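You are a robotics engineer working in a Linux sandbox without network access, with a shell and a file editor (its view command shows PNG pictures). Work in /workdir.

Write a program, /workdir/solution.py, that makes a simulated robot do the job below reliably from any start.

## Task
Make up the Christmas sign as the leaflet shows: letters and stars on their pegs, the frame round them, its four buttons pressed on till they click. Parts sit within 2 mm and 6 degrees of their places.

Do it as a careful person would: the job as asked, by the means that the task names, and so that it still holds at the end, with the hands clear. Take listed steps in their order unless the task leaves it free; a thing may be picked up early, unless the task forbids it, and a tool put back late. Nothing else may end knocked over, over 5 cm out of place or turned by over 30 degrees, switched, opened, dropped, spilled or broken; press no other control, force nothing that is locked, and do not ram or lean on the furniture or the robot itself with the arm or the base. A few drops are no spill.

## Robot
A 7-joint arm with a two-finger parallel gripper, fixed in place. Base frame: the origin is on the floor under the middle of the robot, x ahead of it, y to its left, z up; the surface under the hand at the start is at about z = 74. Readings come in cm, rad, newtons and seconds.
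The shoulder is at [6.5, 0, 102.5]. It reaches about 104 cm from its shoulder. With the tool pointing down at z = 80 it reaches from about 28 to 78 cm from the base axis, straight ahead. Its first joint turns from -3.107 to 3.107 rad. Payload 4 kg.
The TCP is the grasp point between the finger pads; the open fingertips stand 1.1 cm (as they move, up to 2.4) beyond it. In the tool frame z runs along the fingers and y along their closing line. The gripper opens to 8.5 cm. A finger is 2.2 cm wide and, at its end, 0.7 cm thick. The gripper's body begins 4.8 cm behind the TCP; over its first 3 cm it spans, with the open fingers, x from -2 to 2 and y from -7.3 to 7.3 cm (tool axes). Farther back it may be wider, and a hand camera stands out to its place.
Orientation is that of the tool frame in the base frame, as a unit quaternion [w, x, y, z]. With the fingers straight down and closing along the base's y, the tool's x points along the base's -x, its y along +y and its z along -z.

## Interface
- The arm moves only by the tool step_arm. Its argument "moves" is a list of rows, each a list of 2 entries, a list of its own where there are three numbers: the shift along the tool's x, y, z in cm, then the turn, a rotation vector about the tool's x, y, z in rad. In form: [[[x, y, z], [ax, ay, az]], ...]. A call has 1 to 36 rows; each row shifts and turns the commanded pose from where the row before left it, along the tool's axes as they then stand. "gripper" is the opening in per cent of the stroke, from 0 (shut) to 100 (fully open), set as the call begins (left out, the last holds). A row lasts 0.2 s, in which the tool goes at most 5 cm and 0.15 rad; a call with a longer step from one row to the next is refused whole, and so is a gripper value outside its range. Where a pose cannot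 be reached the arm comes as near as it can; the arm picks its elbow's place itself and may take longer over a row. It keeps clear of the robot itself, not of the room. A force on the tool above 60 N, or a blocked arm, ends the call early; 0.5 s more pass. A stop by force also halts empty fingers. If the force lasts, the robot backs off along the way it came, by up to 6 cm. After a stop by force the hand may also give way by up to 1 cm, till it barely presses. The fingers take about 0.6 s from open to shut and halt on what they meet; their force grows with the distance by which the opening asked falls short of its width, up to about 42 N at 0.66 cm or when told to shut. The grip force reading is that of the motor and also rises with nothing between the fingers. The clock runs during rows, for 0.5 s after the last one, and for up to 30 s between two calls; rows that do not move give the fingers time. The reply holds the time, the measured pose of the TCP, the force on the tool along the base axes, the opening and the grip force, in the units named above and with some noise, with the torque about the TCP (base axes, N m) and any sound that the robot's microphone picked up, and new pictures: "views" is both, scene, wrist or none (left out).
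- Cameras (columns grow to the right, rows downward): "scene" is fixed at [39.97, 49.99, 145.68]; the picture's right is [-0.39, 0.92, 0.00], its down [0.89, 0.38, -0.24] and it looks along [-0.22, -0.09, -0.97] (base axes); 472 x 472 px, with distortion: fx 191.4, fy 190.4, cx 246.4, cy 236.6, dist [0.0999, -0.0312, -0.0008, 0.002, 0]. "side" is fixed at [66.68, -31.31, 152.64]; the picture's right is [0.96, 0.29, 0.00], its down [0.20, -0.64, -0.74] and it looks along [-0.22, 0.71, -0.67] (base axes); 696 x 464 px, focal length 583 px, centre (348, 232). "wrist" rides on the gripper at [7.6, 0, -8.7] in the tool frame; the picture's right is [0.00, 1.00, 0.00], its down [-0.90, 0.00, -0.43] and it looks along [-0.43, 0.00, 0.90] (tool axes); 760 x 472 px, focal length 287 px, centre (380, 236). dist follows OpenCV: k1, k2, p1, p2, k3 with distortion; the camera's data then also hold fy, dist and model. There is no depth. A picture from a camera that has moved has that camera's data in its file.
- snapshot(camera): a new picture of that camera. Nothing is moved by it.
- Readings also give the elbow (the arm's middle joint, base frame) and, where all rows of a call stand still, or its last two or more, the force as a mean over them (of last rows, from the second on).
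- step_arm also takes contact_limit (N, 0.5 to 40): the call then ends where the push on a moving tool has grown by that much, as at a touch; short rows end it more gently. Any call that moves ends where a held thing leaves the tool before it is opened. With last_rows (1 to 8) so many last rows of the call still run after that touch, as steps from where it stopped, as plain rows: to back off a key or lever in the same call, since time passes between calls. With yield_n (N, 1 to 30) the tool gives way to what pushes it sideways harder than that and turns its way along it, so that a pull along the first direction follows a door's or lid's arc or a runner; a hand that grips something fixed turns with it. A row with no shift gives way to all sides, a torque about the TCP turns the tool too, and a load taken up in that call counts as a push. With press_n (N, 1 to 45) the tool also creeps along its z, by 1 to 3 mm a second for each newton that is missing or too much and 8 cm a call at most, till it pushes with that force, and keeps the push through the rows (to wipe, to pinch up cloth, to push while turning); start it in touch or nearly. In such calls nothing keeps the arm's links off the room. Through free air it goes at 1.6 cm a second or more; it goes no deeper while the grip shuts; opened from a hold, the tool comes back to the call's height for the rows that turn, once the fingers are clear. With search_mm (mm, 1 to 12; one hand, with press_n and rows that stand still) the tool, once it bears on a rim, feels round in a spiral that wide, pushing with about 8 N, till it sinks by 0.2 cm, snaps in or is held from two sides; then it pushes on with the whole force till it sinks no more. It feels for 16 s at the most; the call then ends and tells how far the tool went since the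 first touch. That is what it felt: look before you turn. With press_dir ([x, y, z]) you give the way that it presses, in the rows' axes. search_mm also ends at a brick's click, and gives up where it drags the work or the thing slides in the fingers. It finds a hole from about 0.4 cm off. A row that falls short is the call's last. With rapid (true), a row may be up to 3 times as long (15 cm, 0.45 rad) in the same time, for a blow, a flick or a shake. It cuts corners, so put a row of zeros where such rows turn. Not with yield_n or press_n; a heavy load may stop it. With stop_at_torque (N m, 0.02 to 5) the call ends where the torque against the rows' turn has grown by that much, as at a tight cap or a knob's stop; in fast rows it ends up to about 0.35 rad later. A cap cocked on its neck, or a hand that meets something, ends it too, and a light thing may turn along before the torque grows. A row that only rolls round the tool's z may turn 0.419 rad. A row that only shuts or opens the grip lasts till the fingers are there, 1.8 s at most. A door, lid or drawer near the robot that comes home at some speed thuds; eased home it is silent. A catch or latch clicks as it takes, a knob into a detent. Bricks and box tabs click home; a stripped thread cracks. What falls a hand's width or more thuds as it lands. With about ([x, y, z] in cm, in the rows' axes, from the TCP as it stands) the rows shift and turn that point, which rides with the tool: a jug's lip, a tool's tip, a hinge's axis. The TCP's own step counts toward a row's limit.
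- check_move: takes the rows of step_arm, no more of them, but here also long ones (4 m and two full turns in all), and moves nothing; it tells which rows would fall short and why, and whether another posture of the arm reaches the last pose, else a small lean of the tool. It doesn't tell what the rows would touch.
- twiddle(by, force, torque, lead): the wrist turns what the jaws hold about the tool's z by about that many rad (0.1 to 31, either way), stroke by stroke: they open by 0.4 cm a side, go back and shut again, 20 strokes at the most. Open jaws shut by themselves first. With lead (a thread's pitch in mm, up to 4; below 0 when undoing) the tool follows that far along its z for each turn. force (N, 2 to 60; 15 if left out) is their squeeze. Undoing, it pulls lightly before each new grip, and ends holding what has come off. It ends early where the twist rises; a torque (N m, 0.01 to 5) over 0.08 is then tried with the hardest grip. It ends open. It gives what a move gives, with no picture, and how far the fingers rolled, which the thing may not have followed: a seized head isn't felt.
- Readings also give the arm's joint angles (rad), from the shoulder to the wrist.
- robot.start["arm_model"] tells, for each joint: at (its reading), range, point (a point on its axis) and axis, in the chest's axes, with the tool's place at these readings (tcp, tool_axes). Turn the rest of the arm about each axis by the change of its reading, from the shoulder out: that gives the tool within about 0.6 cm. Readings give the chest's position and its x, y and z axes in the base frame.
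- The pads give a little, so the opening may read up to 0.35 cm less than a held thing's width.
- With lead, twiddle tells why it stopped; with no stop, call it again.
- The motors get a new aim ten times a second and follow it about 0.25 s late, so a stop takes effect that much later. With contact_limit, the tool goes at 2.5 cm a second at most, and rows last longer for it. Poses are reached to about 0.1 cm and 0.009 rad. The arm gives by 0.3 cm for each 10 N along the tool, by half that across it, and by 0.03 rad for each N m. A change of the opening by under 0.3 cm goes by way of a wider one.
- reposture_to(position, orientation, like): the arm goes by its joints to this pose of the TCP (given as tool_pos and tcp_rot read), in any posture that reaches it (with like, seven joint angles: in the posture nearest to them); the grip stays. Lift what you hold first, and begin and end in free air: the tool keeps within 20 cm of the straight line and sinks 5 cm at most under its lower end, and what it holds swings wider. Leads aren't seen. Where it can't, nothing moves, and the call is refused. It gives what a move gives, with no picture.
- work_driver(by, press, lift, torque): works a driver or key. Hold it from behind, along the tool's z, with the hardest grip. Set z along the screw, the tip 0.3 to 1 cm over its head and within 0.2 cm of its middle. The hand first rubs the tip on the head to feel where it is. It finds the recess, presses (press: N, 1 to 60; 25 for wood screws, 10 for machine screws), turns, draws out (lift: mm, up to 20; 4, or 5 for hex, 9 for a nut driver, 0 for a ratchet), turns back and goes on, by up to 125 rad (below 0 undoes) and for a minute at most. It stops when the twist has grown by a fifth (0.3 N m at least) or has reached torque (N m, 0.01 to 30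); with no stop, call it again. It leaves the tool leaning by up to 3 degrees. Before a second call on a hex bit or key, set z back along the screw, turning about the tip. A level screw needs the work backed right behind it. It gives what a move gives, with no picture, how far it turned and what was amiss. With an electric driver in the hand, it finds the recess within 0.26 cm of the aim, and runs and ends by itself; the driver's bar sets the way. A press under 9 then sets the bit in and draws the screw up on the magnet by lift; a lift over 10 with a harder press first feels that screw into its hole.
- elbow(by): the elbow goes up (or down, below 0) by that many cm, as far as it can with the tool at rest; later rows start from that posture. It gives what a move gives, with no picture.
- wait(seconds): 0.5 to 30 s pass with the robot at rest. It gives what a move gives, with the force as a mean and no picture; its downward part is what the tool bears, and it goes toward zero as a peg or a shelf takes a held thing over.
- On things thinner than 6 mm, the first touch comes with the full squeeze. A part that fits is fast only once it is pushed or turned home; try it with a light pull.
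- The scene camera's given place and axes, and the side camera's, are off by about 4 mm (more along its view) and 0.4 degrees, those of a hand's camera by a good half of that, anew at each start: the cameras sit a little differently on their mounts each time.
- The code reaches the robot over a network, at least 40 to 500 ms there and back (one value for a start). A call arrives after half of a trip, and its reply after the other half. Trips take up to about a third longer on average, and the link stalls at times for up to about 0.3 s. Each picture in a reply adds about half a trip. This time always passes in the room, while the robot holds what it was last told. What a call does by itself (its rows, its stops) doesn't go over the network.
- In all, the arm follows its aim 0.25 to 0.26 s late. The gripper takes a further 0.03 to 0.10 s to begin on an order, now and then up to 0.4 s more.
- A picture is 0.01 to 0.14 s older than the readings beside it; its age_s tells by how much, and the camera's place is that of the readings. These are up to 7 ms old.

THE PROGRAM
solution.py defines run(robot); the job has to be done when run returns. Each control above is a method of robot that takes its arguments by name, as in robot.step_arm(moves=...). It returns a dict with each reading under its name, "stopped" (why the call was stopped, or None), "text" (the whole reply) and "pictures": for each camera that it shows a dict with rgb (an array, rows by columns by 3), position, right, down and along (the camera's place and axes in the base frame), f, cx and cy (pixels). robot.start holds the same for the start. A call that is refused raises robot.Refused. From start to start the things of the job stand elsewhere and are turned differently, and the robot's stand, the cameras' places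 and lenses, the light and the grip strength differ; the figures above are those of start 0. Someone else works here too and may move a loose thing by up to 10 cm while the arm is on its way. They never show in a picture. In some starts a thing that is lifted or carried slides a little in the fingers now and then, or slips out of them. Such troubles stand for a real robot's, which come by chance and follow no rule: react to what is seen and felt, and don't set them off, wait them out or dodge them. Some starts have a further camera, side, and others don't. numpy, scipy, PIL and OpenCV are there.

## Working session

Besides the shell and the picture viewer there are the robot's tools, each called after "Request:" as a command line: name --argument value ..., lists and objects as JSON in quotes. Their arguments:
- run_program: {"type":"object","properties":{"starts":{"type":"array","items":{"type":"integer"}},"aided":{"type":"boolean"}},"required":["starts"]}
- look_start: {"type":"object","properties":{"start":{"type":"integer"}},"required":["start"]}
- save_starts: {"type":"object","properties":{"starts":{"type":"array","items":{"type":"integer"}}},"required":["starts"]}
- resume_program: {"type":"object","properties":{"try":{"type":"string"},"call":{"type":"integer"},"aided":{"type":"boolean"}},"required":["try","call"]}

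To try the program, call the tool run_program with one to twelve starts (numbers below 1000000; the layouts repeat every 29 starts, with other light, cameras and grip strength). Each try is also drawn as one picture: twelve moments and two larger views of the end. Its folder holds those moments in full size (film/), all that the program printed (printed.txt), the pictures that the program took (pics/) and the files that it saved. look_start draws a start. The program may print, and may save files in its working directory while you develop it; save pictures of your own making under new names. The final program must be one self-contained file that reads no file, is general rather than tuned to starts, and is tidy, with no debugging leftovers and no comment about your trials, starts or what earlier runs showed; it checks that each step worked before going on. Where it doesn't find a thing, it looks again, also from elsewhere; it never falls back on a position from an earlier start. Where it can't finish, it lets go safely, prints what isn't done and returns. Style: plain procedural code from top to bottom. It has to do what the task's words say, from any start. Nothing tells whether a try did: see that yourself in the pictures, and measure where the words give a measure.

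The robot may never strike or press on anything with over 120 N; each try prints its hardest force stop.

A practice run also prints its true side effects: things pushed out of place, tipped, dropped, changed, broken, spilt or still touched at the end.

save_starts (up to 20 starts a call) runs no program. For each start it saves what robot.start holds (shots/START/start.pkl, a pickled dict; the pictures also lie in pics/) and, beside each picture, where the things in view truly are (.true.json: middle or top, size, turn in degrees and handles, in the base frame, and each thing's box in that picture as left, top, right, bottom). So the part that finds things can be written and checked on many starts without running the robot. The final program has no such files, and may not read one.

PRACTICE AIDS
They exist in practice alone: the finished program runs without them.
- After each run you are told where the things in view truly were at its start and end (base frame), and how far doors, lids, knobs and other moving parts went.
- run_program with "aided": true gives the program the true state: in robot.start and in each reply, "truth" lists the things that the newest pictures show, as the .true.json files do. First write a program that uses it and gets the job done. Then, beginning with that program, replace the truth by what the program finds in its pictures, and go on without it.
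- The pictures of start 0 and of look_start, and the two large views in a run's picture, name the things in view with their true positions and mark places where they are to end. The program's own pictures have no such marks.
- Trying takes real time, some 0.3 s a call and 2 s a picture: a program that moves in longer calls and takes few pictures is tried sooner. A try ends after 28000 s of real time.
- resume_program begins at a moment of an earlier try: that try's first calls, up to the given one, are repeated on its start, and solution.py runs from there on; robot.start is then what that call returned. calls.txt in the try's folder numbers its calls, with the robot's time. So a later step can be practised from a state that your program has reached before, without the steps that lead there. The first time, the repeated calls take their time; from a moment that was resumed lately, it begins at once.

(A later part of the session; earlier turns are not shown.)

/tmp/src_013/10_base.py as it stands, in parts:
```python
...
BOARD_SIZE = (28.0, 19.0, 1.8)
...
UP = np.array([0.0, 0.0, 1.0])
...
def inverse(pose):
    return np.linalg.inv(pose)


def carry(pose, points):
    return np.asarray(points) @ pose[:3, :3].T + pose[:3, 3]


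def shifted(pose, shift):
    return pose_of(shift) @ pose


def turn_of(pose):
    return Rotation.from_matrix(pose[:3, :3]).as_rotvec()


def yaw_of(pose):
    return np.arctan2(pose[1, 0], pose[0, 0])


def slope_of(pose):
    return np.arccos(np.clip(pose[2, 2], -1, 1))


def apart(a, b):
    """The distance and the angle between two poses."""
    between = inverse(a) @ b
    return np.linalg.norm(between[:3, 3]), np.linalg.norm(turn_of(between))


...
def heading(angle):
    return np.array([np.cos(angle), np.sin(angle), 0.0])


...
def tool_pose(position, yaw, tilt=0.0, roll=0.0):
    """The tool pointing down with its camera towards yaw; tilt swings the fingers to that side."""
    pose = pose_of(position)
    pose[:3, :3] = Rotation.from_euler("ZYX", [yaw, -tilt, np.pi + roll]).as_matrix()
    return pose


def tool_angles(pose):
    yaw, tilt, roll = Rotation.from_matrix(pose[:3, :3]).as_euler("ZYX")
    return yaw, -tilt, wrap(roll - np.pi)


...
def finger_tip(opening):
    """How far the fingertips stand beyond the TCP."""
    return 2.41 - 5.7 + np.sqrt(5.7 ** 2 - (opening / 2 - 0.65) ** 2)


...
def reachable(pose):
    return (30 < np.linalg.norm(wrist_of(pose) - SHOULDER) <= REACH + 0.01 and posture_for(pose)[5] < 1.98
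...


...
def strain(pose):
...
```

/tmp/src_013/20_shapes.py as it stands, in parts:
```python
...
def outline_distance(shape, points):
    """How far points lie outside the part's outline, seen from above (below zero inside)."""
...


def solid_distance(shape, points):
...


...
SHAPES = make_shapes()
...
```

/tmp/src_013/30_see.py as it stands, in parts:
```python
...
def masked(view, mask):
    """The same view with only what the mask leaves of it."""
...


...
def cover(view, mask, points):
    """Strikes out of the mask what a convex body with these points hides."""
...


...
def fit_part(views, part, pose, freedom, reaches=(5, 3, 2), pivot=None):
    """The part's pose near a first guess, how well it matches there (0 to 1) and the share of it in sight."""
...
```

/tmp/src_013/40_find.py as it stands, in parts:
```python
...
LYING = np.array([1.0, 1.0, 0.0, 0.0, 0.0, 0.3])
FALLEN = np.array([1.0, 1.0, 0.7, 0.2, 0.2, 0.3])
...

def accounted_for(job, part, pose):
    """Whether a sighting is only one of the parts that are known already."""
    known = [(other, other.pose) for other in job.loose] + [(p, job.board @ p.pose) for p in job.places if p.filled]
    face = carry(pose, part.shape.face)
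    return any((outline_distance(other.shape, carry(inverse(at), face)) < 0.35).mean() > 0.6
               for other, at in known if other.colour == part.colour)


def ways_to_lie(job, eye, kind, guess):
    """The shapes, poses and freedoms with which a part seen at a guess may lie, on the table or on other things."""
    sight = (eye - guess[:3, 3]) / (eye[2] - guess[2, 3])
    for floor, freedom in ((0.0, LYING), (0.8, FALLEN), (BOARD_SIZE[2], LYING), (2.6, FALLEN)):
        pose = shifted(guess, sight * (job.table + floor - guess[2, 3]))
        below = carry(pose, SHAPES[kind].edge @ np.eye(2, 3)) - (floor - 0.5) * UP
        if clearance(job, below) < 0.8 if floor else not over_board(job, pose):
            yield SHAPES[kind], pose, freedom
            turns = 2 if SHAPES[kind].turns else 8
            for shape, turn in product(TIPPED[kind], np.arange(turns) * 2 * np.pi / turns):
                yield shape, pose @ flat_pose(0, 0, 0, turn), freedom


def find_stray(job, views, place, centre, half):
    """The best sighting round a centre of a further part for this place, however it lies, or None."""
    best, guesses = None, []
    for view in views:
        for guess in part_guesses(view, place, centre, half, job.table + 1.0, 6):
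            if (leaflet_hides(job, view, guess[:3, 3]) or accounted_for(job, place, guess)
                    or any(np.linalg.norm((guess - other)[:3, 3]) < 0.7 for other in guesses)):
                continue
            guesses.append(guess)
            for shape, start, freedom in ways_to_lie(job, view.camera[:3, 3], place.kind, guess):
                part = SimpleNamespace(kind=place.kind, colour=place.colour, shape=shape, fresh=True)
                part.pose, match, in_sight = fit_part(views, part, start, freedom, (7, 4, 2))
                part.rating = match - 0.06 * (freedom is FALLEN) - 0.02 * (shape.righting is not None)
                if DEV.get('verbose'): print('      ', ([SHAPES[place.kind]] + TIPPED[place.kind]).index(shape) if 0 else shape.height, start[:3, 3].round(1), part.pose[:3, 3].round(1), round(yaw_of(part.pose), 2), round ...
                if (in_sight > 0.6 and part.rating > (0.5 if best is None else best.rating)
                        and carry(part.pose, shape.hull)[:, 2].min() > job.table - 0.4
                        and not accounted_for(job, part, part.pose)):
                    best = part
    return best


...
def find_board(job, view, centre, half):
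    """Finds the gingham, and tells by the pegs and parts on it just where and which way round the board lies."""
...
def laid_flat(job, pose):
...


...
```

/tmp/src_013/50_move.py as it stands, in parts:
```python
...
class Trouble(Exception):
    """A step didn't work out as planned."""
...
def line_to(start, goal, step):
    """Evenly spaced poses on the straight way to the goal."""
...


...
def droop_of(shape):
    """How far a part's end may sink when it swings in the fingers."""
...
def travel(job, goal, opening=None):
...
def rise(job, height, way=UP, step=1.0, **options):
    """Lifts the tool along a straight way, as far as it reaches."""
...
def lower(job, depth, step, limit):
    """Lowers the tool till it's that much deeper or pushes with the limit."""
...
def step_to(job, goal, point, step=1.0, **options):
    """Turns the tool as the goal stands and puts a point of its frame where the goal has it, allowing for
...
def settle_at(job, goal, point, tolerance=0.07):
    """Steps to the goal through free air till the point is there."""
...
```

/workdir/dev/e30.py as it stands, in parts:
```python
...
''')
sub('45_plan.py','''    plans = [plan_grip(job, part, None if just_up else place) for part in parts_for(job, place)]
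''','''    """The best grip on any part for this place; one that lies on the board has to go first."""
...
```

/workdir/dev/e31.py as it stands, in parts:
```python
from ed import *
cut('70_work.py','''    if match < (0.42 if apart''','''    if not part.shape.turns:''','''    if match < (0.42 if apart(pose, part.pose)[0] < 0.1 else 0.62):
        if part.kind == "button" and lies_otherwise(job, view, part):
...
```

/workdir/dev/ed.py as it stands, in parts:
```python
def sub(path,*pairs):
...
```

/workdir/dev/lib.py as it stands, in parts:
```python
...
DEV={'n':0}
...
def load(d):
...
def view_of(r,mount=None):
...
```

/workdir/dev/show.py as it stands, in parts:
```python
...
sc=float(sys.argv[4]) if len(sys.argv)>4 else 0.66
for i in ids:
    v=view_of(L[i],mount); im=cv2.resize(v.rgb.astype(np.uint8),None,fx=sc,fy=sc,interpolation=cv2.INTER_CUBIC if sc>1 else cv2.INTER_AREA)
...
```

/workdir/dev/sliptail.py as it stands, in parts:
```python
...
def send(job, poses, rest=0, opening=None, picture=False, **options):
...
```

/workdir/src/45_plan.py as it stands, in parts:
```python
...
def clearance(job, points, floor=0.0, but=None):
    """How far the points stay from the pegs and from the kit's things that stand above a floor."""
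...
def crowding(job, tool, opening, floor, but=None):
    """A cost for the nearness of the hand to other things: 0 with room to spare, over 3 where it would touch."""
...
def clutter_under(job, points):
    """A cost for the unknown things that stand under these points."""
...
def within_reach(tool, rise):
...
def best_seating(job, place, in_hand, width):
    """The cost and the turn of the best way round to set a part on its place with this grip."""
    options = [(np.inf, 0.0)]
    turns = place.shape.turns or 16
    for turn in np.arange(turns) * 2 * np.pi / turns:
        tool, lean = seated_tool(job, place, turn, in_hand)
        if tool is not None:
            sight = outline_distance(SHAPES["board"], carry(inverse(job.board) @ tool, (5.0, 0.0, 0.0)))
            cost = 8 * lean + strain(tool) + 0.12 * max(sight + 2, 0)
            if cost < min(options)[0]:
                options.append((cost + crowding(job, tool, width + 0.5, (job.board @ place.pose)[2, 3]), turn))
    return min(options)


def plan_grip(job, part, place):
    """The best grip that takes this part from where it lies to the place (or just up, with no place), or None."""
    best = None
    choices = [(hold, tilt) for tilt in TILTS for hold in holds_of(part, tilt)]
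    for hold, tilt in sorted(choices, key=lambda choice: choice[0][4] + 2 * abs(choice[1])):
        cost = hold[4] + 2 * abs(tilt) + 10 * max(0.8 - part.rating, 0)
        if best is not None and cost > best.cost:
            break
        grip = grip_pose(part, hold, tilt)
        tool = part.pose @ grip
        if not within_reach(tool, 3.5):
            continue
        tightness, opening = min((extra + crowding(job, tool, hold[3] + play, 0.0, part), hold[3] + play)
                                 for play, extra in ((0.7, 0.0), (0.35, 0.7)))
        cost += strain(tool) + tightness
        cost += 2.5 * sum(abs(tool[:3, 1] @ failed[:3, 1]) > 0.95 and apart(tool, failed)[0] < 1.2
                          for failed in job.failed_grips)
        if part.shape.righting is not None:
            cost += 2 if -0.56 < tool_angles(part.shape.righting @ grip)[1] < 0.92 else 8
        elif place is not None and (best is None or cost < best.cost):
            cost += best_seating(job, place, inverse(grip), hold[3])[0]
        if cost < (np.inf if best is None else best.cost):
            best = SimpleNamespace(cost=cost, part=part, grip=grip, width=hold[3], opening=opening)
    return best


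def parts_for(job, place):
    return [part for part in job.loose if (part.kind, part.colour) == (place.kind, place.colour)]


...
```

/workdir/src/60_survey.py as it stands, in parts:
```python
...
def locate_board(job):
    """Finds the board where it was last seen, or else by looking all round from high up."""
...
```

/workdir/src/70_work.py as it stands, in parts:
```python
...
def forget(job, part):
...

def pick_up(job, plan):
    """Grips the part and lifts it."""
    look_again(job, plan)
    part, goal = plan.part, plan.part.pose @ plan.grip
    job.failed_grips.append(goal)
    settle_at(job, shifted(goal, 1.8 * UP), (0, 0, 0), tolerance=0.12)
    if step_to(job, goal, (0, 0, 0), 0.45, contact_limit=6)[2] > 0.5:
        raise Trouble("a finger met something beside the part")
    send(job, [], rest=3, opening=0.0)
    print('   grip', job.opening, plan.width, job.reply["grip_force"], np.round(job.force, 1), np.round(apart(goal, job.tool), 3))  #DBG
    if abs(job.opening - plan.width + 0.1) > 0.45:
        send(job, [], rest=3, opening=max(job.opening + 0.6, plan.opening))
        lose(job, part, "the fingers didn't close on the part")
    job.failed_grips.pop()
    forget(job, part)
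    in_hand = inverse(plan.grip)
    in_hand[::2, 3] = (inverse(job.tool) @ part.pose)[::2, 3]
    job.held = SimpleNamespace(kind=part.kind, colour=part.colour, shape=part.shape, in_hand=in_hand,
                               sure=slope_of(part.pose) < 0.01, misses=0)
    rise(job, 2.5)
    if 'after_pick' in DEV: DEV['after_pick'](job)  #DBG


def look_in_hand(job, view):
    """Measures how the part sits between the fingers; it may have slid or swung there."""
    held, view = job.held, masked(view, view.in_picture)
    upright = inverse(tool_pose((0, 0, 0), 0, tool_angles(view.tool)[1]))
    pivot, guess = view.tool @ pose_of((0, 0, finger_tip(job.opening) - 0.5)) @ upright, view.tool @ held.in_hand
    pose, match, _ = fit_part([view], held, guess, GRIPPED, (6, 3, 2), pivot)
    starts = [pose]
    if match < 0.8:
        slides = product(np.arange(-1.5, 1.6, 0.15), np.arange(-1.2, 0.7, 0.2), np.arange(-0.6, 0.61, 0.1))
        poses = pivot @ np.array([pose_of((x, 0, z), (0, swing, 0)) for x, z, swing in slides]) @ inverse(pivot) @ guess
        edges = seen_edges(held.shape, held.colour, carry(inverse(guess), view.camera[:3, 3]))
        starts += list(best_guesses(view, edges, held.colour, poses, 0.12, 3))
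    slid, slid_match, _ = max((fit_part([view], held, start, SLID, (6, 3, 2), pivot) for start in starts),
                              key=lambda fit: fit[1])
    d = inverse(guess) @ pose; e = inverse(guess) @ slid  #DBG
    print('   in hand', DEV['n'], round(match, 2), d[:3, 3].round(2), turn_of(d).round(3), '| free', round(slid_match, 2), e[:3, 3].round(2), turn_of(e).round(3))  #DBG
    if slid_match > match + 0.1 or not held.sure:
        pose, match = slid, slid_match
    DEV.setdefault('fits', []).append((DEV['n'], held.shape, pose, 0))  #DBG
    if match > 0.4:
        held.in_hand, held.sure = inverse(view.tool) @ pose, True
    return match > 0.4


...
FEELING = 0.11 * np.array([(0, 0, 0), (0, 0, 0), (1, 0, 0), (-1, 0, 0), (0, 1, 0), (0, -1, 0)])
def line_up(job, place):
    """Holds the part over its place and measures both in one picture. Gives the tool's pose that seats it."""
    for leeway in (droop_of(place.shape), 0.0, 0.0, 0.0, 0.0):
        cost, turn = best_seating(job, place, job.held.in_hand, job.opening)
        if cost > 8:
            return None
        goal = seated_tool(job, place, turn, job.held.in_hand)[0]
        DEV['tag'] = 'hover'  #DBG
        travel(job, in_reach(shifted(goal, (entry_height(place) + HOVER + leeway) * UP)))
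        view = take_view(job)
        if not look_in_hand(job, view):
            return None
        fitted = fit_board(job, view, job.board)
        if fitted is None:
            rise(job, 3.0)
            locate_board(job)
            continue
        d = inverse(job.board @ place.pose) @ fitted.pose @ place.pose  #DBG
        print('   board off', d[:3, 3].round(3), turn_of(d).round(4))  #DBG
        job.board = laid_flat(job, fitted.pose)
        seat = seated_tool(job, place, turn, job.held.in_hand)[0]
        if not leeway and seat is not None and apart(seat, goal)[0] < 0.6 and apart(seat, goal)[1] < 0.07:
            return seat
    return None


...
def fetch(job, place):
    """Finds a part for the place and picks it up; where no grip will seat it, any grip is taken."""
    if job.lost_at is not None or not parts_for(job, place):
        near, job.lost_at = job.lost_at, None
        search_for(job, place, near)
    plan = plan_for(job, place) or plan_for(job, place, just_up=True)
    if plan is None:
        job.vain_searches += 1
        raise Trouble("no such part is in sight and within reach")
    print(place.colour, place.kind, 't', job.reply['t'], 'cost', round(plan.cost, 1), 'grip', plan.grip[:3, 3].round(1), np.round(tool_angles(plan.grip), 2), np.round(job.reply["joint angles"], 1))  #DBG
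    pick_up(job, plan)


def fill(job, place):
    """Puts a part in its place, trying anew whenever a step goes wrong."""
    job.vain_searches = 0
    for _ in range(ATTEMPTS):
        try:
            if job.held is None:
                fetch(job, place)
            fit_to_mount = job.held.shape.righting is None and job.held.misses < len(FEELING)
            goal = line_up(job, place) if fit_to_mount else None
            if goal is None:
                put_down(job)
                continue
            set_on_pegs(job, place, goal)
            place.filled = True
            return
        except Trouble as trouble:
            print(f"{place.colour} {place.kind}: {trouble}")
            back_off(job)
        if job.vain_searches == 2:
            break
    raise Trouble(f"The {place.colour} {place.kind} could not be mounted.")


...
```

```bash
cd /workdir && sed -i 's/^for i in ids:/ids=[next(k for k in range(i,len(L)) if "wrist" in L[k]) for i in ids]\nfor i in ids:/' dev/show.py && python3 - <<'P'
import glob,re
import numpy as np
rows=[]
for f in sorted(glob.glob('runs/009_*/dbg.txt')+glob.glob('runs/01[34]_*/dbg.txt')):
    L=open(f).read().split('\n')
    for k,l in enumerate(L):
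        if re.match(r'\w+ [OH] t ',l):
            num=lambda s:[float(x) for x in re.findall(r'-?\d+\.?\d*',s)]
            d={}
            for x in L[k+1:k+16]:
                if ' cost ' in x or 'SLIP' in x or 'slipped' in x: break
                if x.split(): d.setdefault(x.split()[0],num(x))
            if 'in' in d and 'grip' in d:
                g=num(l); rows.append((l.split()[1],d['grip'][1],d['grip'][0],g[5],g[6],d['in'][1],d['in'][8],d['in'][9],d['in'][11],d.get('insert',[9]*3)[2],d['grip'][5],l.split()[0],f[5:-8],d['in'][0]))
for kind in 'OH':
  for w in (4.2,5.0):
    R=[r for r in rows if r[0]==kind and r[1]==w]
    A=np.array([r[2:11] for r in R]); print(kind,w,len(R),'median',np.median(A,0).round(2),'z q',np.percentile(A[:,6],[5,25,75,95]).round(2),'insert q',np.percentile(A[A[:,7]<9,7],[5,50,75,95]).round(2),'missed',(A[:,7]==9).sum())
for r in rows:
    if r[0]=='O' and r[1]==5.0: print(r[2:])
P
```

```text
O 4.2 4 median [ 4.16 -1.57  0.36  0.92  0.93  0.   -0.11 -0.02  0.05] z q [-0.12 -0.11 -0.1  -0.1 ] insert q [-0.03 -0.02 -0.01  0.01] missed 0
O 5.0 75 median [ 4.92  0.    0.    0.77  0.9  -0.05 -0.1   0.01  0.1 ] z q [-0.15 -0.12 -0.08  0.36] insert q [-0.05  0.01  0.06  0.12] missed 4
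H 4.2 8 median [ 4.21 -1.57  0.36  0.84  0.87  0.   -0.08  0.    0.  ] z q [-0.24 -0.15 -0.06 -0.04] insert q [-0.02 -0.    0.    0.03] missed 0
H 5.0 70 median [ 5.    0.    0.    0.92  0.95 -0.   -0.05  0.02  0.  ] z q [-0.16 -0.09 -0.02  0.02] insert q [-0.03  0.02  0.05  0.09] missed 1
(4.9, 0.0, -0.0, 0.89, 0.96, -0.09, -0.12, 0.1, 0.0, 'red', '009_start1', 33.0)
(4.93, 3.14, -0.0, 0.9, 0.92, 0.08, -0.09, -0.03, 0.2, 'green', '009_start1', 59.0)
(4.92, 3.14, -0.0, 0.68, 0.68, 0.08, -0.11, 0.03, 0.1, 'white', '009_start1', 92.0)
(4.92, 0.0, -0.0, 0.91, 0.97, -0.1, -0.12, -0.01, 0.0, 'red', '009_start12', 34.0)
(4.89, 0.0, -0.0, 0.92, 0.94, -0.08, -0.08, 0.01, 0.1, 'green', '009_start12', 71.0)
(4.92, 0.0, -0.0, 0.74, 0.8, -0.08, -0.1, -0.07, 0.1, 'red', '009_start13', 39.0)
(4.89, 3.14, -0.0, 0.93, 0.96, 0.12, -0.1, 0.03, -0.1, 'green', '009_start13', 65.0)
(4.92, 0.0, 0.48, 0.47, 0.47, -0.07, -0.14, 0.1, 0.1, 'white', '009_start13', 88.0)
(4.92, 3.14, -0.0, 0.92, 0.95, 0.14, -0.12, -0.01, 0.1, 'green', '009_start15', 60.0)
(4.91, 3.14, 0.12, 0.56, 0.56, 0.14, -0.13, -0.01, -0.1, 'white', '009_start15', 88.0)
(4.92, 0.0, 0.7, 0.84, 0.91, 0.05, -0.09, 0.02, 0.1, 'green', '009_start24', 84.0)
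(4.92, 3.14, -0.0, 0.72, 0.72, 0.08, -0.09, 0.03, 0.3, 'white', '009_start24', 112.0)
(4.91, 0.0, -0.0, 0.9, 0.98, -0.07, -0.13, 0.06, -0.0, 'red', '009_start3', 33.0)
(4.91, 3.14, 0.12, 0.92, 0.95, 0.05, -0.09, 0.01, 0.1, 'green', '009_start3', 59.0)
(4.92, 3.14, -0.0, 0.59, 0.59, 0.07, -0.09, 0.06, 0.0, 'white', '009_start3', 84.0)
(4.92, 0.0, -0.0, 0.91, 0.98, -0.12, -0.12, 0.01, 0.4, 'red', '009_start5', 37.0)
(4.93, 0.0, -0.0, 0.89, 0.92, -0.09, -0.13, 0.01, 0.0, 'green', '009_start5', 60.0)
(4.91, 3.14, 0.24, 0.5, 0.5, 0.08, -0.12, -0.02, 0.1, 'white', '009_start5', 82.0)
(4.93, 0.0, -0.0, 0.72, 0.75, -0.12, -0.12, -0.02, -0.1, 'red', '009_start7', 36.0)
(4.91, 3.14, -0.0, 0.74, 0.74, 0.1, -0.11, 0.05, 0.0, 'green', '009_start7', 58.0)
(4.92, 0.0, -0.0, 0.67, 0.72, -0.14, -0.13, -0.02, -0.0, 'white', '009_start7', 81.0)
(4.93, 0.0, -0.0, 0.77, 0.77, -0.04, -0.14, 0.06, 1.0, 'red', '013_start11', 42.0)
(4.94, 3.14, -0.0, 0.76, 0.78, 0.06, -0.12, -0.03, 0.4, 'green', '013_start11', 66.0)
(4.9, 0.0, 0.12, 0.73, 0.75, -0.04, -0.08, 0.03, 0.2, 'white', '013_start11', 91.0)
(4.92, 0.0, -0.0, 0.72, 0.8, -0.08, -0.11, -0.01, 0.1, 'red', '013_start14', 40.0)
(4.91, 3.14, -0.0, 0.72, 0.75, 0.08, -0.07, 0.07, 0.0, 'green', '013_start14', 73.0)
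(4.94, 3.14, 0.12, 0.65, 0.65, 0.07, -0.09, 0.01, -0.0, 'white', '013_start14', 96.0)
(4.92, 0.0, -0.0, 0.88, 0.98, -0.1, -0.14, -0.11, -0.1, 'red', '013_start16', 38.0)
(4.93, 3.14, -0.0, 0.94, 0.98, 0.07, -0.08, -0.02, 0.3, 'green', '013_start16', 79.0)
(4.92, 0.0, -0.0, 0.3, 0.82, -0.11, 0.43, 0.88, -0.1, 'white', '013_start16', 103.0)
(4.91, 0.0, -0.0, 0.69, 0.78, -0.07, 0.31, 0.71, -0.1, 'white', '013_start16', 150.0)
(4.95, 0.0, -0.0, 0.74, 0.77, -0.08, -0.09, 0.0, -0.1, 'red', '013_start17', 44.0)
(4.88, 3.14, -0.0, 0.78, 0.78, 0.09, -0.06, -0.04, 0.0, 'green', '013_start17', 67.0)
(4.9, 0.0, -0.0, 0.71, 0.77, -0.09, -0.1, 0.09, -0.0, 'white', '013_start17', 90.0)
(4.93, 0.0, 0.12, 0.92, 0.99, -0.09, -0.12, -0.01, 0.1, 'red', '013_start18', 37.0)
(4.93, 3.14, -0.0, 0.93, 0.98, 0.11, -0.12, -0.02, 0.1, 'green', '013_start18', 67.0)
(4.91, 0.0, -0.0, 0.75, 0.78, -0.05, -0.08, 0.0, 1.3, 'white', '013_start18', 92.0)
(4.93, 0.0, -0.0, 0.92, 0.99, -0.08, -0.15, 0.03, 0.3, 'red', '013_start19', 38.0)
(4.92, 0.0, -0.15, 0.85, 0.9, -0.08, -0.1, 0.01, 0.2, 'green', '013_start19', 66.0)
(4.93, 0.0, -0.0, 0.68, 0.68, -0.06, -0.08, 0.02, -0.0, 'white', '013_start19', 88.0)
(4.91, 0.0, -0.15, 0.93, 0.98, -0.14, -0.16, 9, 0.1, 'red', '013_start4', 39.0)
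(4.9, 3.14, -0.0, 0.92, 0.95, 0.07, -0.16, 0.02, -0.2, 'green', '013_start4', 73.0)
(4.95, 3.14, -0.0, 0.75, 0.75, 0.11, -0.08, 0.02, 0.0, 'white', '013_start4', 97.0)
(4.93, 0.0, -0.0, 0.91, 0.95, -0.08, -0.11, 0.02, 0.0, 'red', '013_start6', 34.0)
(4.92, 3.14, -0.0, 0.92, 0.95, 0.08, -0.12, -0.03, -0.1, 'green', '013_start6', 62.0)
(4.92, 0.0, -0.15, 0.68, 0.75, -0.11, -0.09, 9, 0.1, 'white', '013_start6', 85.0)
(4.89, 0.0, -0.0, 0.89, 0.96, -0.08, -0.12, -0.04, 0.1, 'red', '013_start8', 38.0)
(4.93, 3.14, -0.0, 0.86, 0.91, 0.05, -0.1, -0.01, -0.1, 'green', '013_start8', 62.0)
(4.92, 0.0, -0.0, 0.78, 0.81, -0.09, -0.09, -0.02, 0.2, 'white', '013_start8', 86.0)
(4.9, 0.0, -0.0, 0.75, 0.77, -0.11, -0.11, 0.05, 1.1, 'red', '013_start9', 42.0)
(4.95, 0.0, -0.0, 0.96, 0.97, -0.07, -0.08, -0.06, 0.1, 'green', '013_start9', 71.0)
(4.92, 0.0, 0.12, 0.56, 0.62, -0.05, -0.11, 0.0, 0.2, 'white', '013_start9', 99.0)
(4.94, 0.0, 0.24, 0.87, 0.93, -0.07, -0.14, -0.01, 0.0, 'red', '014_start21', 38.0)
(4.93, 3.14, -0.0, 0.55, 0.96, 0.1, 0.35, 0.12, -0.2, 'green', '014_start21', 74.0)
(4.92, 3.14, -0.15, 0.62, 0.62, 0.12, -0.1, -0.03, 1.2, 'white', '014_start21', 102.0)
(4.91, 0.0, -0.0, 0.95, 0.99, -0.06, -0.1, 0.03, 1.5, 'red', '014_start22', 39.0)
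(4.93, 0.0, -0.0, 0.73, 0.96, -0.11, 0.26, 0.08, 0.2, 'green', '014_start22', 61.0)
(4.91, 0.0, -0.0, 0.62, 0.62, -0.04, -0.04, 0.01, 0.1, 'white', '014_start22', 86.0)
(4.94, 0.0, -0.0, 0.94, 0.96, -0.06, 0.19, 9, 0.1, 'red', '014_start23', 40.0)
(4.91, 0.0, -0.0, 0.86, 0.92, -0.1, -0.12, -0.02, 0.5, 'green', '014_start23', 72.0)
(4.92, 3.14, -0.0, 0.47, 0.78, 0.07, 0.39, 9, -0.0, 'white', '014_start23', 113.0)
(4.93, 0.0, -0.15, 0.98, 1.0, -0.1, -0.08, 0.04, -0.0, 'green', '014_start24', 74.0)
(4.91, 3.14, -0.0, 0.75, 0.75, 0.08, -0.08, -0.0, 0.3, 'white', '014_start24', 98.0)
(4.94, 0.0, -0.0, 0.8, 0.8, 0.0, 0.03, -0.04, 0.2, 'red', '014_start25', 93.0)
(4.91, 3.14, -0.0, 0.53, 0.92, 0.12, 0.38, 0.13, -0.2, 'green', '014_start25', 119.0)
(4.92, 0.0, 0.24, 0.41, 0.41, 0.0, -0.09, 0.08, 0.1, 'white', '014_start25', 158.0)
(4.92, 0.0, -0.0, 0.89, 0.97, -0.1, -0.13, -0.02, -0.2, 'red', '014_start26', 67.0)
(4.93, 0.0, -0.0, 0.77, 0.93, -0.2, 0.28, 0.12, 0.1, 'green', '014_start26', 92.0)
(4.92, 3.14, -0.0, 0.56, 0.56, 0.09, -0.14, 0.07, -0.1, 'white', '014_start26', 126.0)
(4.91, 0.0, -0.0, 0.77, 0.98, -0.05, 0.29, -0.07, 1.6, 'red', '014_start27', 39.0)
(4.89, 3.14, 0.12, 0.64, 0.96, 0.17, 0.36, 0.07, 0.1, 'green', '014_start27', 75.0)
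(4.9, 0.0, -0.0, 0.62, 0.62, -0.1, 0.37, 0.65, 0.0, 'white', '014_start27', 100.0)
(4.93, 0.0, -0.0, 0.91, 0.98, -0.11, -0.16, 0.02, 0.0, 'red', '014_start28', 51.0)
(4.94, 3.14, -0.0, 0.83, 0.9, 0.1, -0.15, -0.02, 0.3, 'green', '014_start28', 80.0)
(4.92, 3.14, -0.0, 0.74, 0.75, 0.11, -0.07, 0.06, 0.1, 'white', '014_start28', 105.0)
```

```bash
cd /workdir && python3 dev/show.py 014_start27 39,75,100,106,111 290,470,190,370 1.6; cp /tmp/a.png /tmp/b.png; python3 dev/show.py 014_start28 51,80,105,105,105 290,470,190,370 1.6; python3 -c "
import cv2,numpy as np
cv2.imwrite('/tmp/a.png',np.vstack([cv2.imread('/tmp/b.png'),cv2.imread('/tmp/a.png')]))"; for f in runs/01[34]_*/dbg.txt; do echo -n "$(echo $f | cut -c6-16):"; grep -A4 ' O t ' $f | grep '^   grip' | head -1 | awk '{printf "%s ", $4}'; done; echo; grep -A40 'white O t 321' runs/014_start27/dbg.txt | grep 'in hand' | cut -c1-120
```

```text
013_start11:19.6 013_start14:40.5 013_start16:30.8 013_start17:32.0 013_start18:29.1 013_start19:35.7 013_start4/:44.0 013_start6/:36.4 013_start8/:36.7 013_start9/:23.4 014_start21:37.8 014_start22:29.1 014_start23:28.2 014_start24:21.2 014_start25:26.3 014_start26:43.3 014_start27:32.7 014_start28:44.7 
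   in hand 100 0.62 [-0.28 -0.02  0.13] [-0.002  0.018  0.002] | free 0.62 [-0.1  -0.01  0.37] [-0.     0.01   0.003]
   in hand 106 0.62 [0.06 0.01 0.1 ] [-0.001  0.016 -0.   ] | free 0.62 [0.18 0.01 0.25] [0.003 0.008 0.001]
   in hand 111 0.59 [ 0.04 -0.    0.06] [-0.     0.011  0.001] | free 0.59 [0.13 0.   0.17] [0.003 0.004 0.   ]
   in hand 116 0.62 [0.02 0.   0.04] [0.    0.006 0.001] | free 0.59 [0.08 0.   0.11] [ 0.003 -0.001  0.   ]
   in hand 124 0.59 [0.03 0.   0.05] [ 0.     0.01  -0.001] | free 0.56 [0.05 0.01 0.09] [ 0.003  0.013 -0.002]
```

View /tmp/a.png

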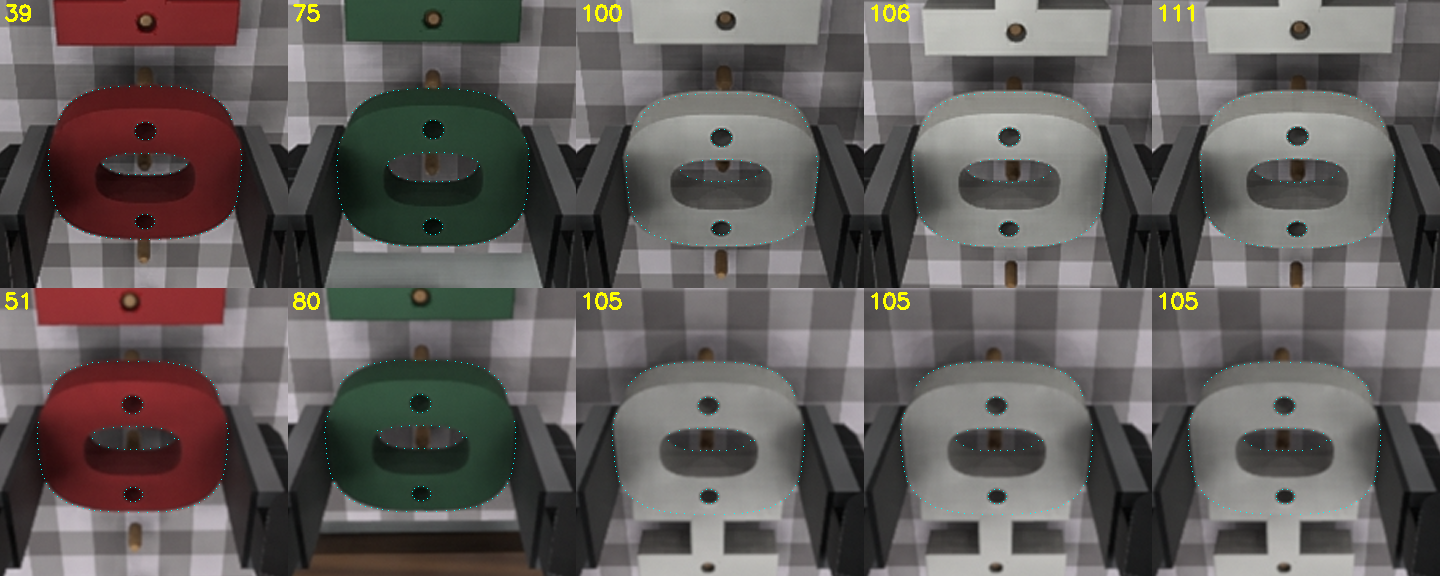

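```bash
cd /workdir && python3 dev/show.py 014_start27 212,279,328 180,580,40,340 0.95; cp /tmp/a.png /tmp/b.png; python3 dev/show.py 014_start24 267,286,464 280,480,90,240 1.9; cp /tmp/a.png /tmp/c.png;  python3 dev/show.py 014_start22 275,277,299 280,480,110,260 1.9; python3 -c "
import cv2,numpy as np
cv2.imwrite('/tmp/a.png',np.vstack([cv2.imread(f)[:,:1140] for f in ('/tmp/b.png','/tmp/c.png','/tmp/a.png')]))"; grep -A28 'found 229' runs/014_start24/dbg.txt | grep -v 'settle\|elbow\|way' | cut -c1-110
```

```text
   found 229 False [59.16 16.55 74.05] 0.0 1.0
red button t 640.9 cost 0.8 grip [0.  0.  2.8] [-0.79 -0.    0.  ] [ 1.3  0.8  1.   1.8 -0.5  0.6 -0.7]
   pregrasp 231 1.0 [0.033 0.   ]
   grip 1.6 1.6 20.5 [ 0.2 -0.   0. ] [0.096 0.009]
   in hand 236 0.6 [ 0.02 -0.03 -0.  ] [ 0.    -0.    -0.007] | free 0.65 [-0.03  0.02 -0.13] [-0.013 -0.022 -
   board fit 4 4 marks 0 0
   board fit 164 164 marks 10 10
   board [48.91 32.76 74.05] -91.0
   in hand 239 0.7 [-0.06  0.06  0.  ] [ 0.   -0.   -0.01] | free 0.7 [-0.11  0.11 -0.12] [-0.    -0.007 -0.06
   board fit 5 5 marks 0 0
   board fit 165 165 marks 10 10
   board [48.86 32.74 74.05] -91.0
   in hand 242 0.68 [-0.09  0.09  0.01] [ 0.    -0.    -0.004] | free 0.7 [-0.02  0.03  0.16] [-0.008 -0.022 -
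   board fit 5 5 marks 0 0
   board fit 166 166 marks 10 10
   board [48.88 32.75 74.05] -91.1
   in hand 245 0.68 [0.01 0.   0.  ] [ 0. -0. -0.] | free 0.7 [ 0.1  -0.09  0.21] [-0.011 -0.021 -0.029]
   board fit 5 5 marks 0 0
   board fit 167 167 marks 10 10
   board [48.87 32.77 74.05] -91.0
   in hand 248 0.65 [-0.01  0.    0.  ] [ 0.    -0.    -0.002] | free 0.7 [ 0.09 -0.08  0.21] [ 0.001 -0.015 -
   board fit 4 4 marks 0 0
   board fit 167 167 marks 10 10
   board [48.88 32.76 74.05] -91.0
   put down 250 0.2 [65.2  2.4 76.8] [-0.03 -0.   -0.  ]
   stop 251 stopped in row 23: the held thing left the tool; the commanded pose is now the measured on False [
red button: the part slipped out of the fingers
```

View /tmp/a.png

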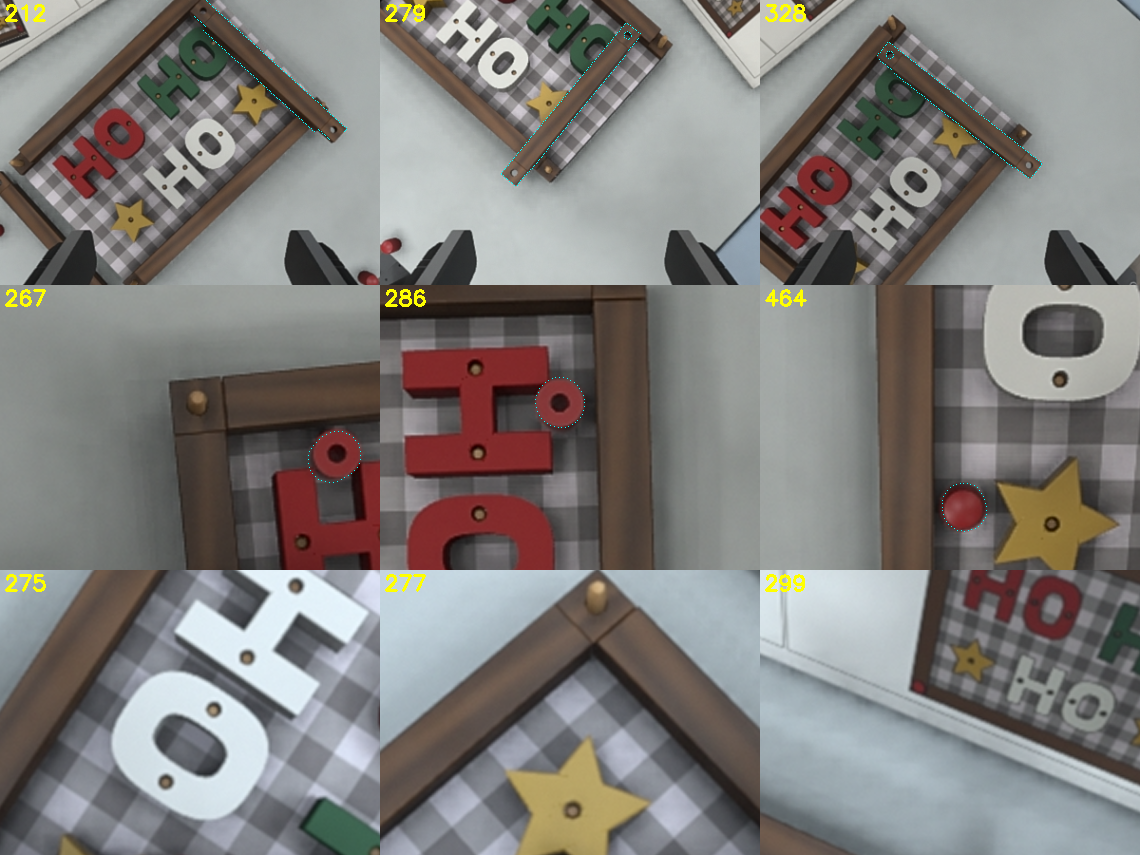

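```bash
cd /workdir/dev && cat > e32.py <<'P'
from ed import *
sub('40_find.py','''def accounted_for(job, part, pose):
    """Whether a sighting is only one of the parts that are known already."""
    known = [(other, other.pose) for other in job.loose] + [(p, job.board @ p.pose) for p in job.places if p.filled]
    face = carry(pose, part.shape.face)
    return any((outline_distance(other.shape, carry(inverse(at), face)) < 0.35).mean() > 0.6
               for other, at in known if other.colour == part.colour)
''','''def known_parts(job, colour):
    """The shape and pose of each part of this colour that is known already."""
    known = [(part, part.pose) for part in job.loose] + [(p, job.board @ p.pose) for p in job.places if p.filled]
    return [(part.shape, pose) for part, pose in known if part.colour == colour]


def accounted_for(job, part, pose):
    """Whether a sighting is only one of the known parts."""
    face = carry(pose, part.shape.face)
    return any((outline_distance(shape, carry(inverse(at), face)) < 0.35).mean() > 0.6
               for shape, at in known_parts(job, part.colour))


def where_edges_show(job, view, colour):
    """The view without the insides of the known parts of a colour, against which a like part has no edges."""
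    elsewhere = np.ones_like(view.clear)
    for shape, pose in known_parts(job, colour) if colour != "white" else ():
        cover(view, elsewhere, carry(pose, shape.hull[::3]))
    inside = cv2.erode(view.maps[colour], np.ones((5, 5))) > 0.5
    return masked(view, view.clear * np.maximum(elsewhere, ~inside))
''',
'''((0.0, LYING), (0.8, FALLEN), (BOARD_SIZE[2], LYING), (2.6, FALLEN)):''',
'''((0.0, LYING), (0.8, FALLEN), (1.8, LYING), (2.6, FALLEN), (3.0, LYING)):''',
'''    best, guesses = None, []
    for view in views:''','''    best, guesses = None, []
    telling = [where_edges_show(job, view, place.colour) for view in views]
    for view in views:''',
'''fit_part(views, part, start, freedom, (7, 4, 2))''','''fit_part(telling, part, start, freedom, (7, 4, 2))''')
sub('45_plan.py','0.12 * max(sight + 2, 0)','0.2 * max(sight + 2, 0)',
'grip=grip, width=hold[3], opening=opening)','grip=grip, width=hold[3], opening=opening, tightness=tightness)',
'''def parts_for(job, place):''','''def plan_drag(job, part):
    """The shift that takes a hemmed-in part into the open, and the pose of the shut fingers on its top."""
    outline, floor = carry(part.pose, part.shape.hull[::2]), part.pose[2, 3]

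    def hindrance(way):
        room = [min(clearance(job, outline + share * way, floor, part), 2.5) for share in (0.3, 0.6, 1.0)]
        return clutter_under(job, outline + way) - sum(room)

    way = min((3.0 * heading(angle) for angle in np.arange(16) * np.pi / 8), key=hindrance)
    spots = [(x, y, part.shape.height) for x, y in product((0.0, -1.4, 1.4), (0.0, -0.3, 0.3, -0.6, 0.6))
             if outline_distance(part.shape, np.array([x, y])) < 0.05]
    options = []
    for spot, yaw, tilt in product(spots, np.arange(4) * np.pi / 2, (0.0, 0.2, 0.4, 0.6)):
        tool = tool_pose((0, 0, 0), yaw_of(part.pose) + yaw, tilt)
        tool = shifted(tool, carry(part.pose, spot) - carry(tool, (-1.1 * (tilt > 0), 0, finger_tip(0.0))))
        if within_reach(tool, 2.5) and reachable(shifted(tool, way)):
            cost = 0.5 * np.linalg.norm(spot[:2]) + 2 * tilt + strain(tool) + crowding(job, tool, 0.0, 0.0, part)
            options.append((cost, len(options), tool))
    return (way, min(options)[2]) if options else None


def parts_for(job, place):''')
sub('70_work.py','''    if step_to(job, goal, (0, 0, 0), 0.45, contact_limit=6)[2] > 0.5:
        raise Trouble("a finger met something beside the part")
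''','''    shortfall = step_to(job, goal, (0, 0, 0), 0.45, contact_limit=6)[2]
    if shortfall > (1.1 if part.kind == "button" else 0.5):
        raise Trouble("a finger met something beside the part")
''','''sure=slope_of(part.pose) < 0.01, misses=0)''','''sure=slope_of(part.pose) < 0.01, misses=0, firm=shortfall < 0.5)''',
'''job.held.shape.righting is None and job.held.misses < len(FEELING)''','''job.held.firm and job.held.shape.righting is None and job.held.misses < len(FEELING)''',
'''def look_in_hand(job, view):''','''def drag_clear(job, part, way, tool):
    """Slides a part away from what hems it in, with the shut fingertips on its top."""
    print('   drag', DEV['n'], way.round(1), carry(inverse(part.pose), tool[:3, 3]).round(1), np.round(tool_angles(tool), 2))  #DBG
    travel(job, shifted(tool, 2.5 * UP), 0.0)
    settle_at(job, shifted(tool, 1.0 * UP), (0, 0, 0), tolerance=0.12)
    lower(job, 1.3, 0.2, 2.5)
    pressing = dict(press_n=4, press_dir=(-job.aim[2, :3]).tolist())
    send(job, [job.aim] * 4 + line_to(job.aim, shifted(job.aim, way), 0.3), **pressing)
    print('   dragged', job.reply["contact_force"], (job.tool - tool)[:3, 3].round(2))  #DBG
    rise(job, 2.5)
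    forget(job, part)
    job.failed_grips, job.lost_at = [], part.pose[:3, 3] + way


def look_in_hand(job, view):''',
'''    if slid_match > match + 0.1 or not held.sure:
''','''    differs = held.shape.radius > 2 and apart(slid, pose)[0] > 0.25
    if slid_match > match + (-0.03 if differs else 0.1) or not held.sure:
''',
'''    for leeway in (droop_of(place.shape), 0.0, 0.0, 0.0, 0.0):''','''    located = False
    for leeway in (droop_of(place.shape), 0.0, 0.0, 0.0, 0.0):''',
'''        if fitted is None:
            rise(job, 3.0)
            locate_board(job)
            continue
        d = inverse(job.board @ place.pose) @ fitted.pose @ place.pose  #DBG
        print('   board off', d[:3, 3].round(3), turn_of(d).round(4))  #DBG
        job.board = laid_flat(job, fitted.pose)
''','''        if fitted is None: print('   no board', DEV['n'])  #DBG
        if fitted is not None:
            d = inverse(job.board @ place.pose) @ fitted.pose @ place.pose  #DBG
            print('   board off', d[:3, 3].round(3), turn_of(d).round(4))  #DBG
            job.board = laid_flat(job, fitted.pose)
        elif not located:
            rise(job, 3.0)
            locate_board(job)
            located = True
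            continue
''',
'''    pick_up(job, plan)


def fill''','''    failures = sum(solid_distance(plan.part.shape, carry(inverse(plan.part.pose), grip[:3, 3])) < 3
                   for grip in job.failed_grips)
    drag = plan_drag(job, plan.part) if plan.tightness > 2 and plan.tightness + 2.5 * failures > 7.5 else None
    if drag is not None and (failures > 1 or plan.part.pose[2, 3] < job.table + 0.5):
        drag_clear(job, plan.part, *drag)
        raise Trouble("it lay too near other things for a grip")
    pick_up(job, plan)


def fill''',"round(plan.cost, 1), 'grip'","round(plan.cost, 1), round(plan.tightness, 1), 'grip'")
P
PYTHONPATH=.:$PYTHONPATH python3 e32.py; cat > t15.py <<'P'
from lib import *
def state(d,nfilled):
    L=load(d); D=pickle.load(open(f'/workdir/runs/{d}/dev.pkl','rb'))
    job=SimpleNamespace(**D['job']); job.held=None; job.loose=[]; job.failed_grips=[]
    for k,p in enumerate(job.places): p.filled=k<nfilled; p.shape=SHAPES[p.kind]
    return L,D,job,job.places[nfilled]
def two(L,job,n):
    ks=[k for k in range(n,0,-1) if 'wrist' in L[k]][:2]
    return [view_of(L[k],job.mount) for k in ks]
if __name__=='__main__':
  for d,nf,ns in [('014_start27',10,[212,221,226]),('014_start27',11,[279,310,328]),('014_start24',13,[267,273,286,317]),('014_start21',9,[197]),('014_start21',8,[157]),('014_start24',10,[177]),('013_start16',11,[263])]:
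    L,D,job,place=state(d,nf)
    for n in ns:
        old=[f[2] for f in D['fits'] if f[0]==n][0]; vs=two(L,job,n); t=time.time()
        fits=[f for f in (find_board(job,v,job.board[:3,3],10) for v in vs) if f is not None]
        if fits: job.board=laid_flat(job,fits[0].pose)
        o=find_stray(job,vs,place,old[:3,3],14)
        print(d,n,old[:3,3].round(1),'->',None if o is None else (o.shape.righting is not None and o.shape.height,o.pose[:3,3].round(2),float(round(slope_of(o.pose),2)),float(round(o.rating,2))),round(time.time()-t,1))
P
python3 t15.py
```

```text
   board fit 205 239 marks 12 12
   board fit 198 226 marks 11 11
014_start27 212 [52.2 42.2 76.7] -> (False, array([52.45, 41.98, 76.99]), 0.0, 0.9) 6.6
   board fit 155 178 marks 10 11
   board fit 169 185 marks 8 10
014_start27 221 [52.1 42.2 76.3] -> (False, array([51.9 , 42.46, 76.99]), 0.0, 0.89) 6.4
   board fit 162 176 marks 7 9
   board fit 153 176 marks 10 11
014_start27 226 [52.  42.3 76. ] -> (False, array([51.92, 42.47, 76.99]), 0.0, 0.88) 8.1
   board fit 151 167 marks 9 10
   board fit 141 166 marks 10 11
014_start27 279 [51.7 42.7 77. ] -> (False, array([51.67, 42.67, 76.99]), 0.0, 0.9) 8.0
   board fit 155 169 marks 9 10
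   board fit 141 162 marks 10 11
014_start27 310 [51.7 42.5 76.1] -> (False, array([51.64, 42.64, 76.99]), 0.0, 0.91) 6.8
   board fit 144 167 marks 10 11
   board fit 160 176 marks 9 10
014_start27 328 [51.7 42.6 77. ] -> (False, array([51.66, 42.63, 76.99]), 0.0, 0.9) 7.3
   board fit 138 139 marks 8 9
   board fit 58 140 marks 2 9
014_start24 267 [55.5 41.2 75.8] -> (1.5, array([55.47, 41.23, 75.85]), 0.0, 0.62) 10.9
   board fit 142 146 marks 7 8
   board fit 178 179 marks 11 12
014_start24 273 [55.7 41.2 75.8] -> (1.5, array([55.67, 41.24, 76.5 ]), 0.26, 0.63) 11.4
   board fit 59 182 marks 3 11
   board fit 178 181 marks 9 10
014_start24 286 [55.6 41.5 76.2] -> (1.5, array([55.57, 41.53, 76.18]), 0.25, 0.58) 9.6
   board fit 83 176 marks 3 12
   board fit 179 180 marks 10 11
014_start24 317 [56.  41.3 75.8] -> (1.5, array([56.09, 41.56, 76.17]), 0.31, 0.58) 9.6
   board fit 258 261 marks 11 11
   board fit 261 262 marks 11 11
014_start21 197 [41.5 39.3 74. ] -> (False, array([41.51, 39.33, 74.01]), 0.0, 0.98) 6.6
   board fit 311 354 marks 12 12
   board fit 329 366 marks 12 12
014_start21 157 [46.5 39.  75.7] -> (False, array([37.33, 36.25, 74.01]), 0.0, 0.99) 11.9
   board fit 230 238 marks 10 12
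   board fit 216 222 marks 10 12
014_start24 177 [52.  35.4 77.1] -> (False, array([50.48, 50.41, 74.05]), 0.0, 1.0) 11.3
   board fit 141 175 marks 11 11
   board fit 169 189 marks 9 9
013_start16 263 [60.2 30.8 75.9] -> (False, array([60.15, 30.8 , 75.82]), 0.0, 0.57) 8.4
```

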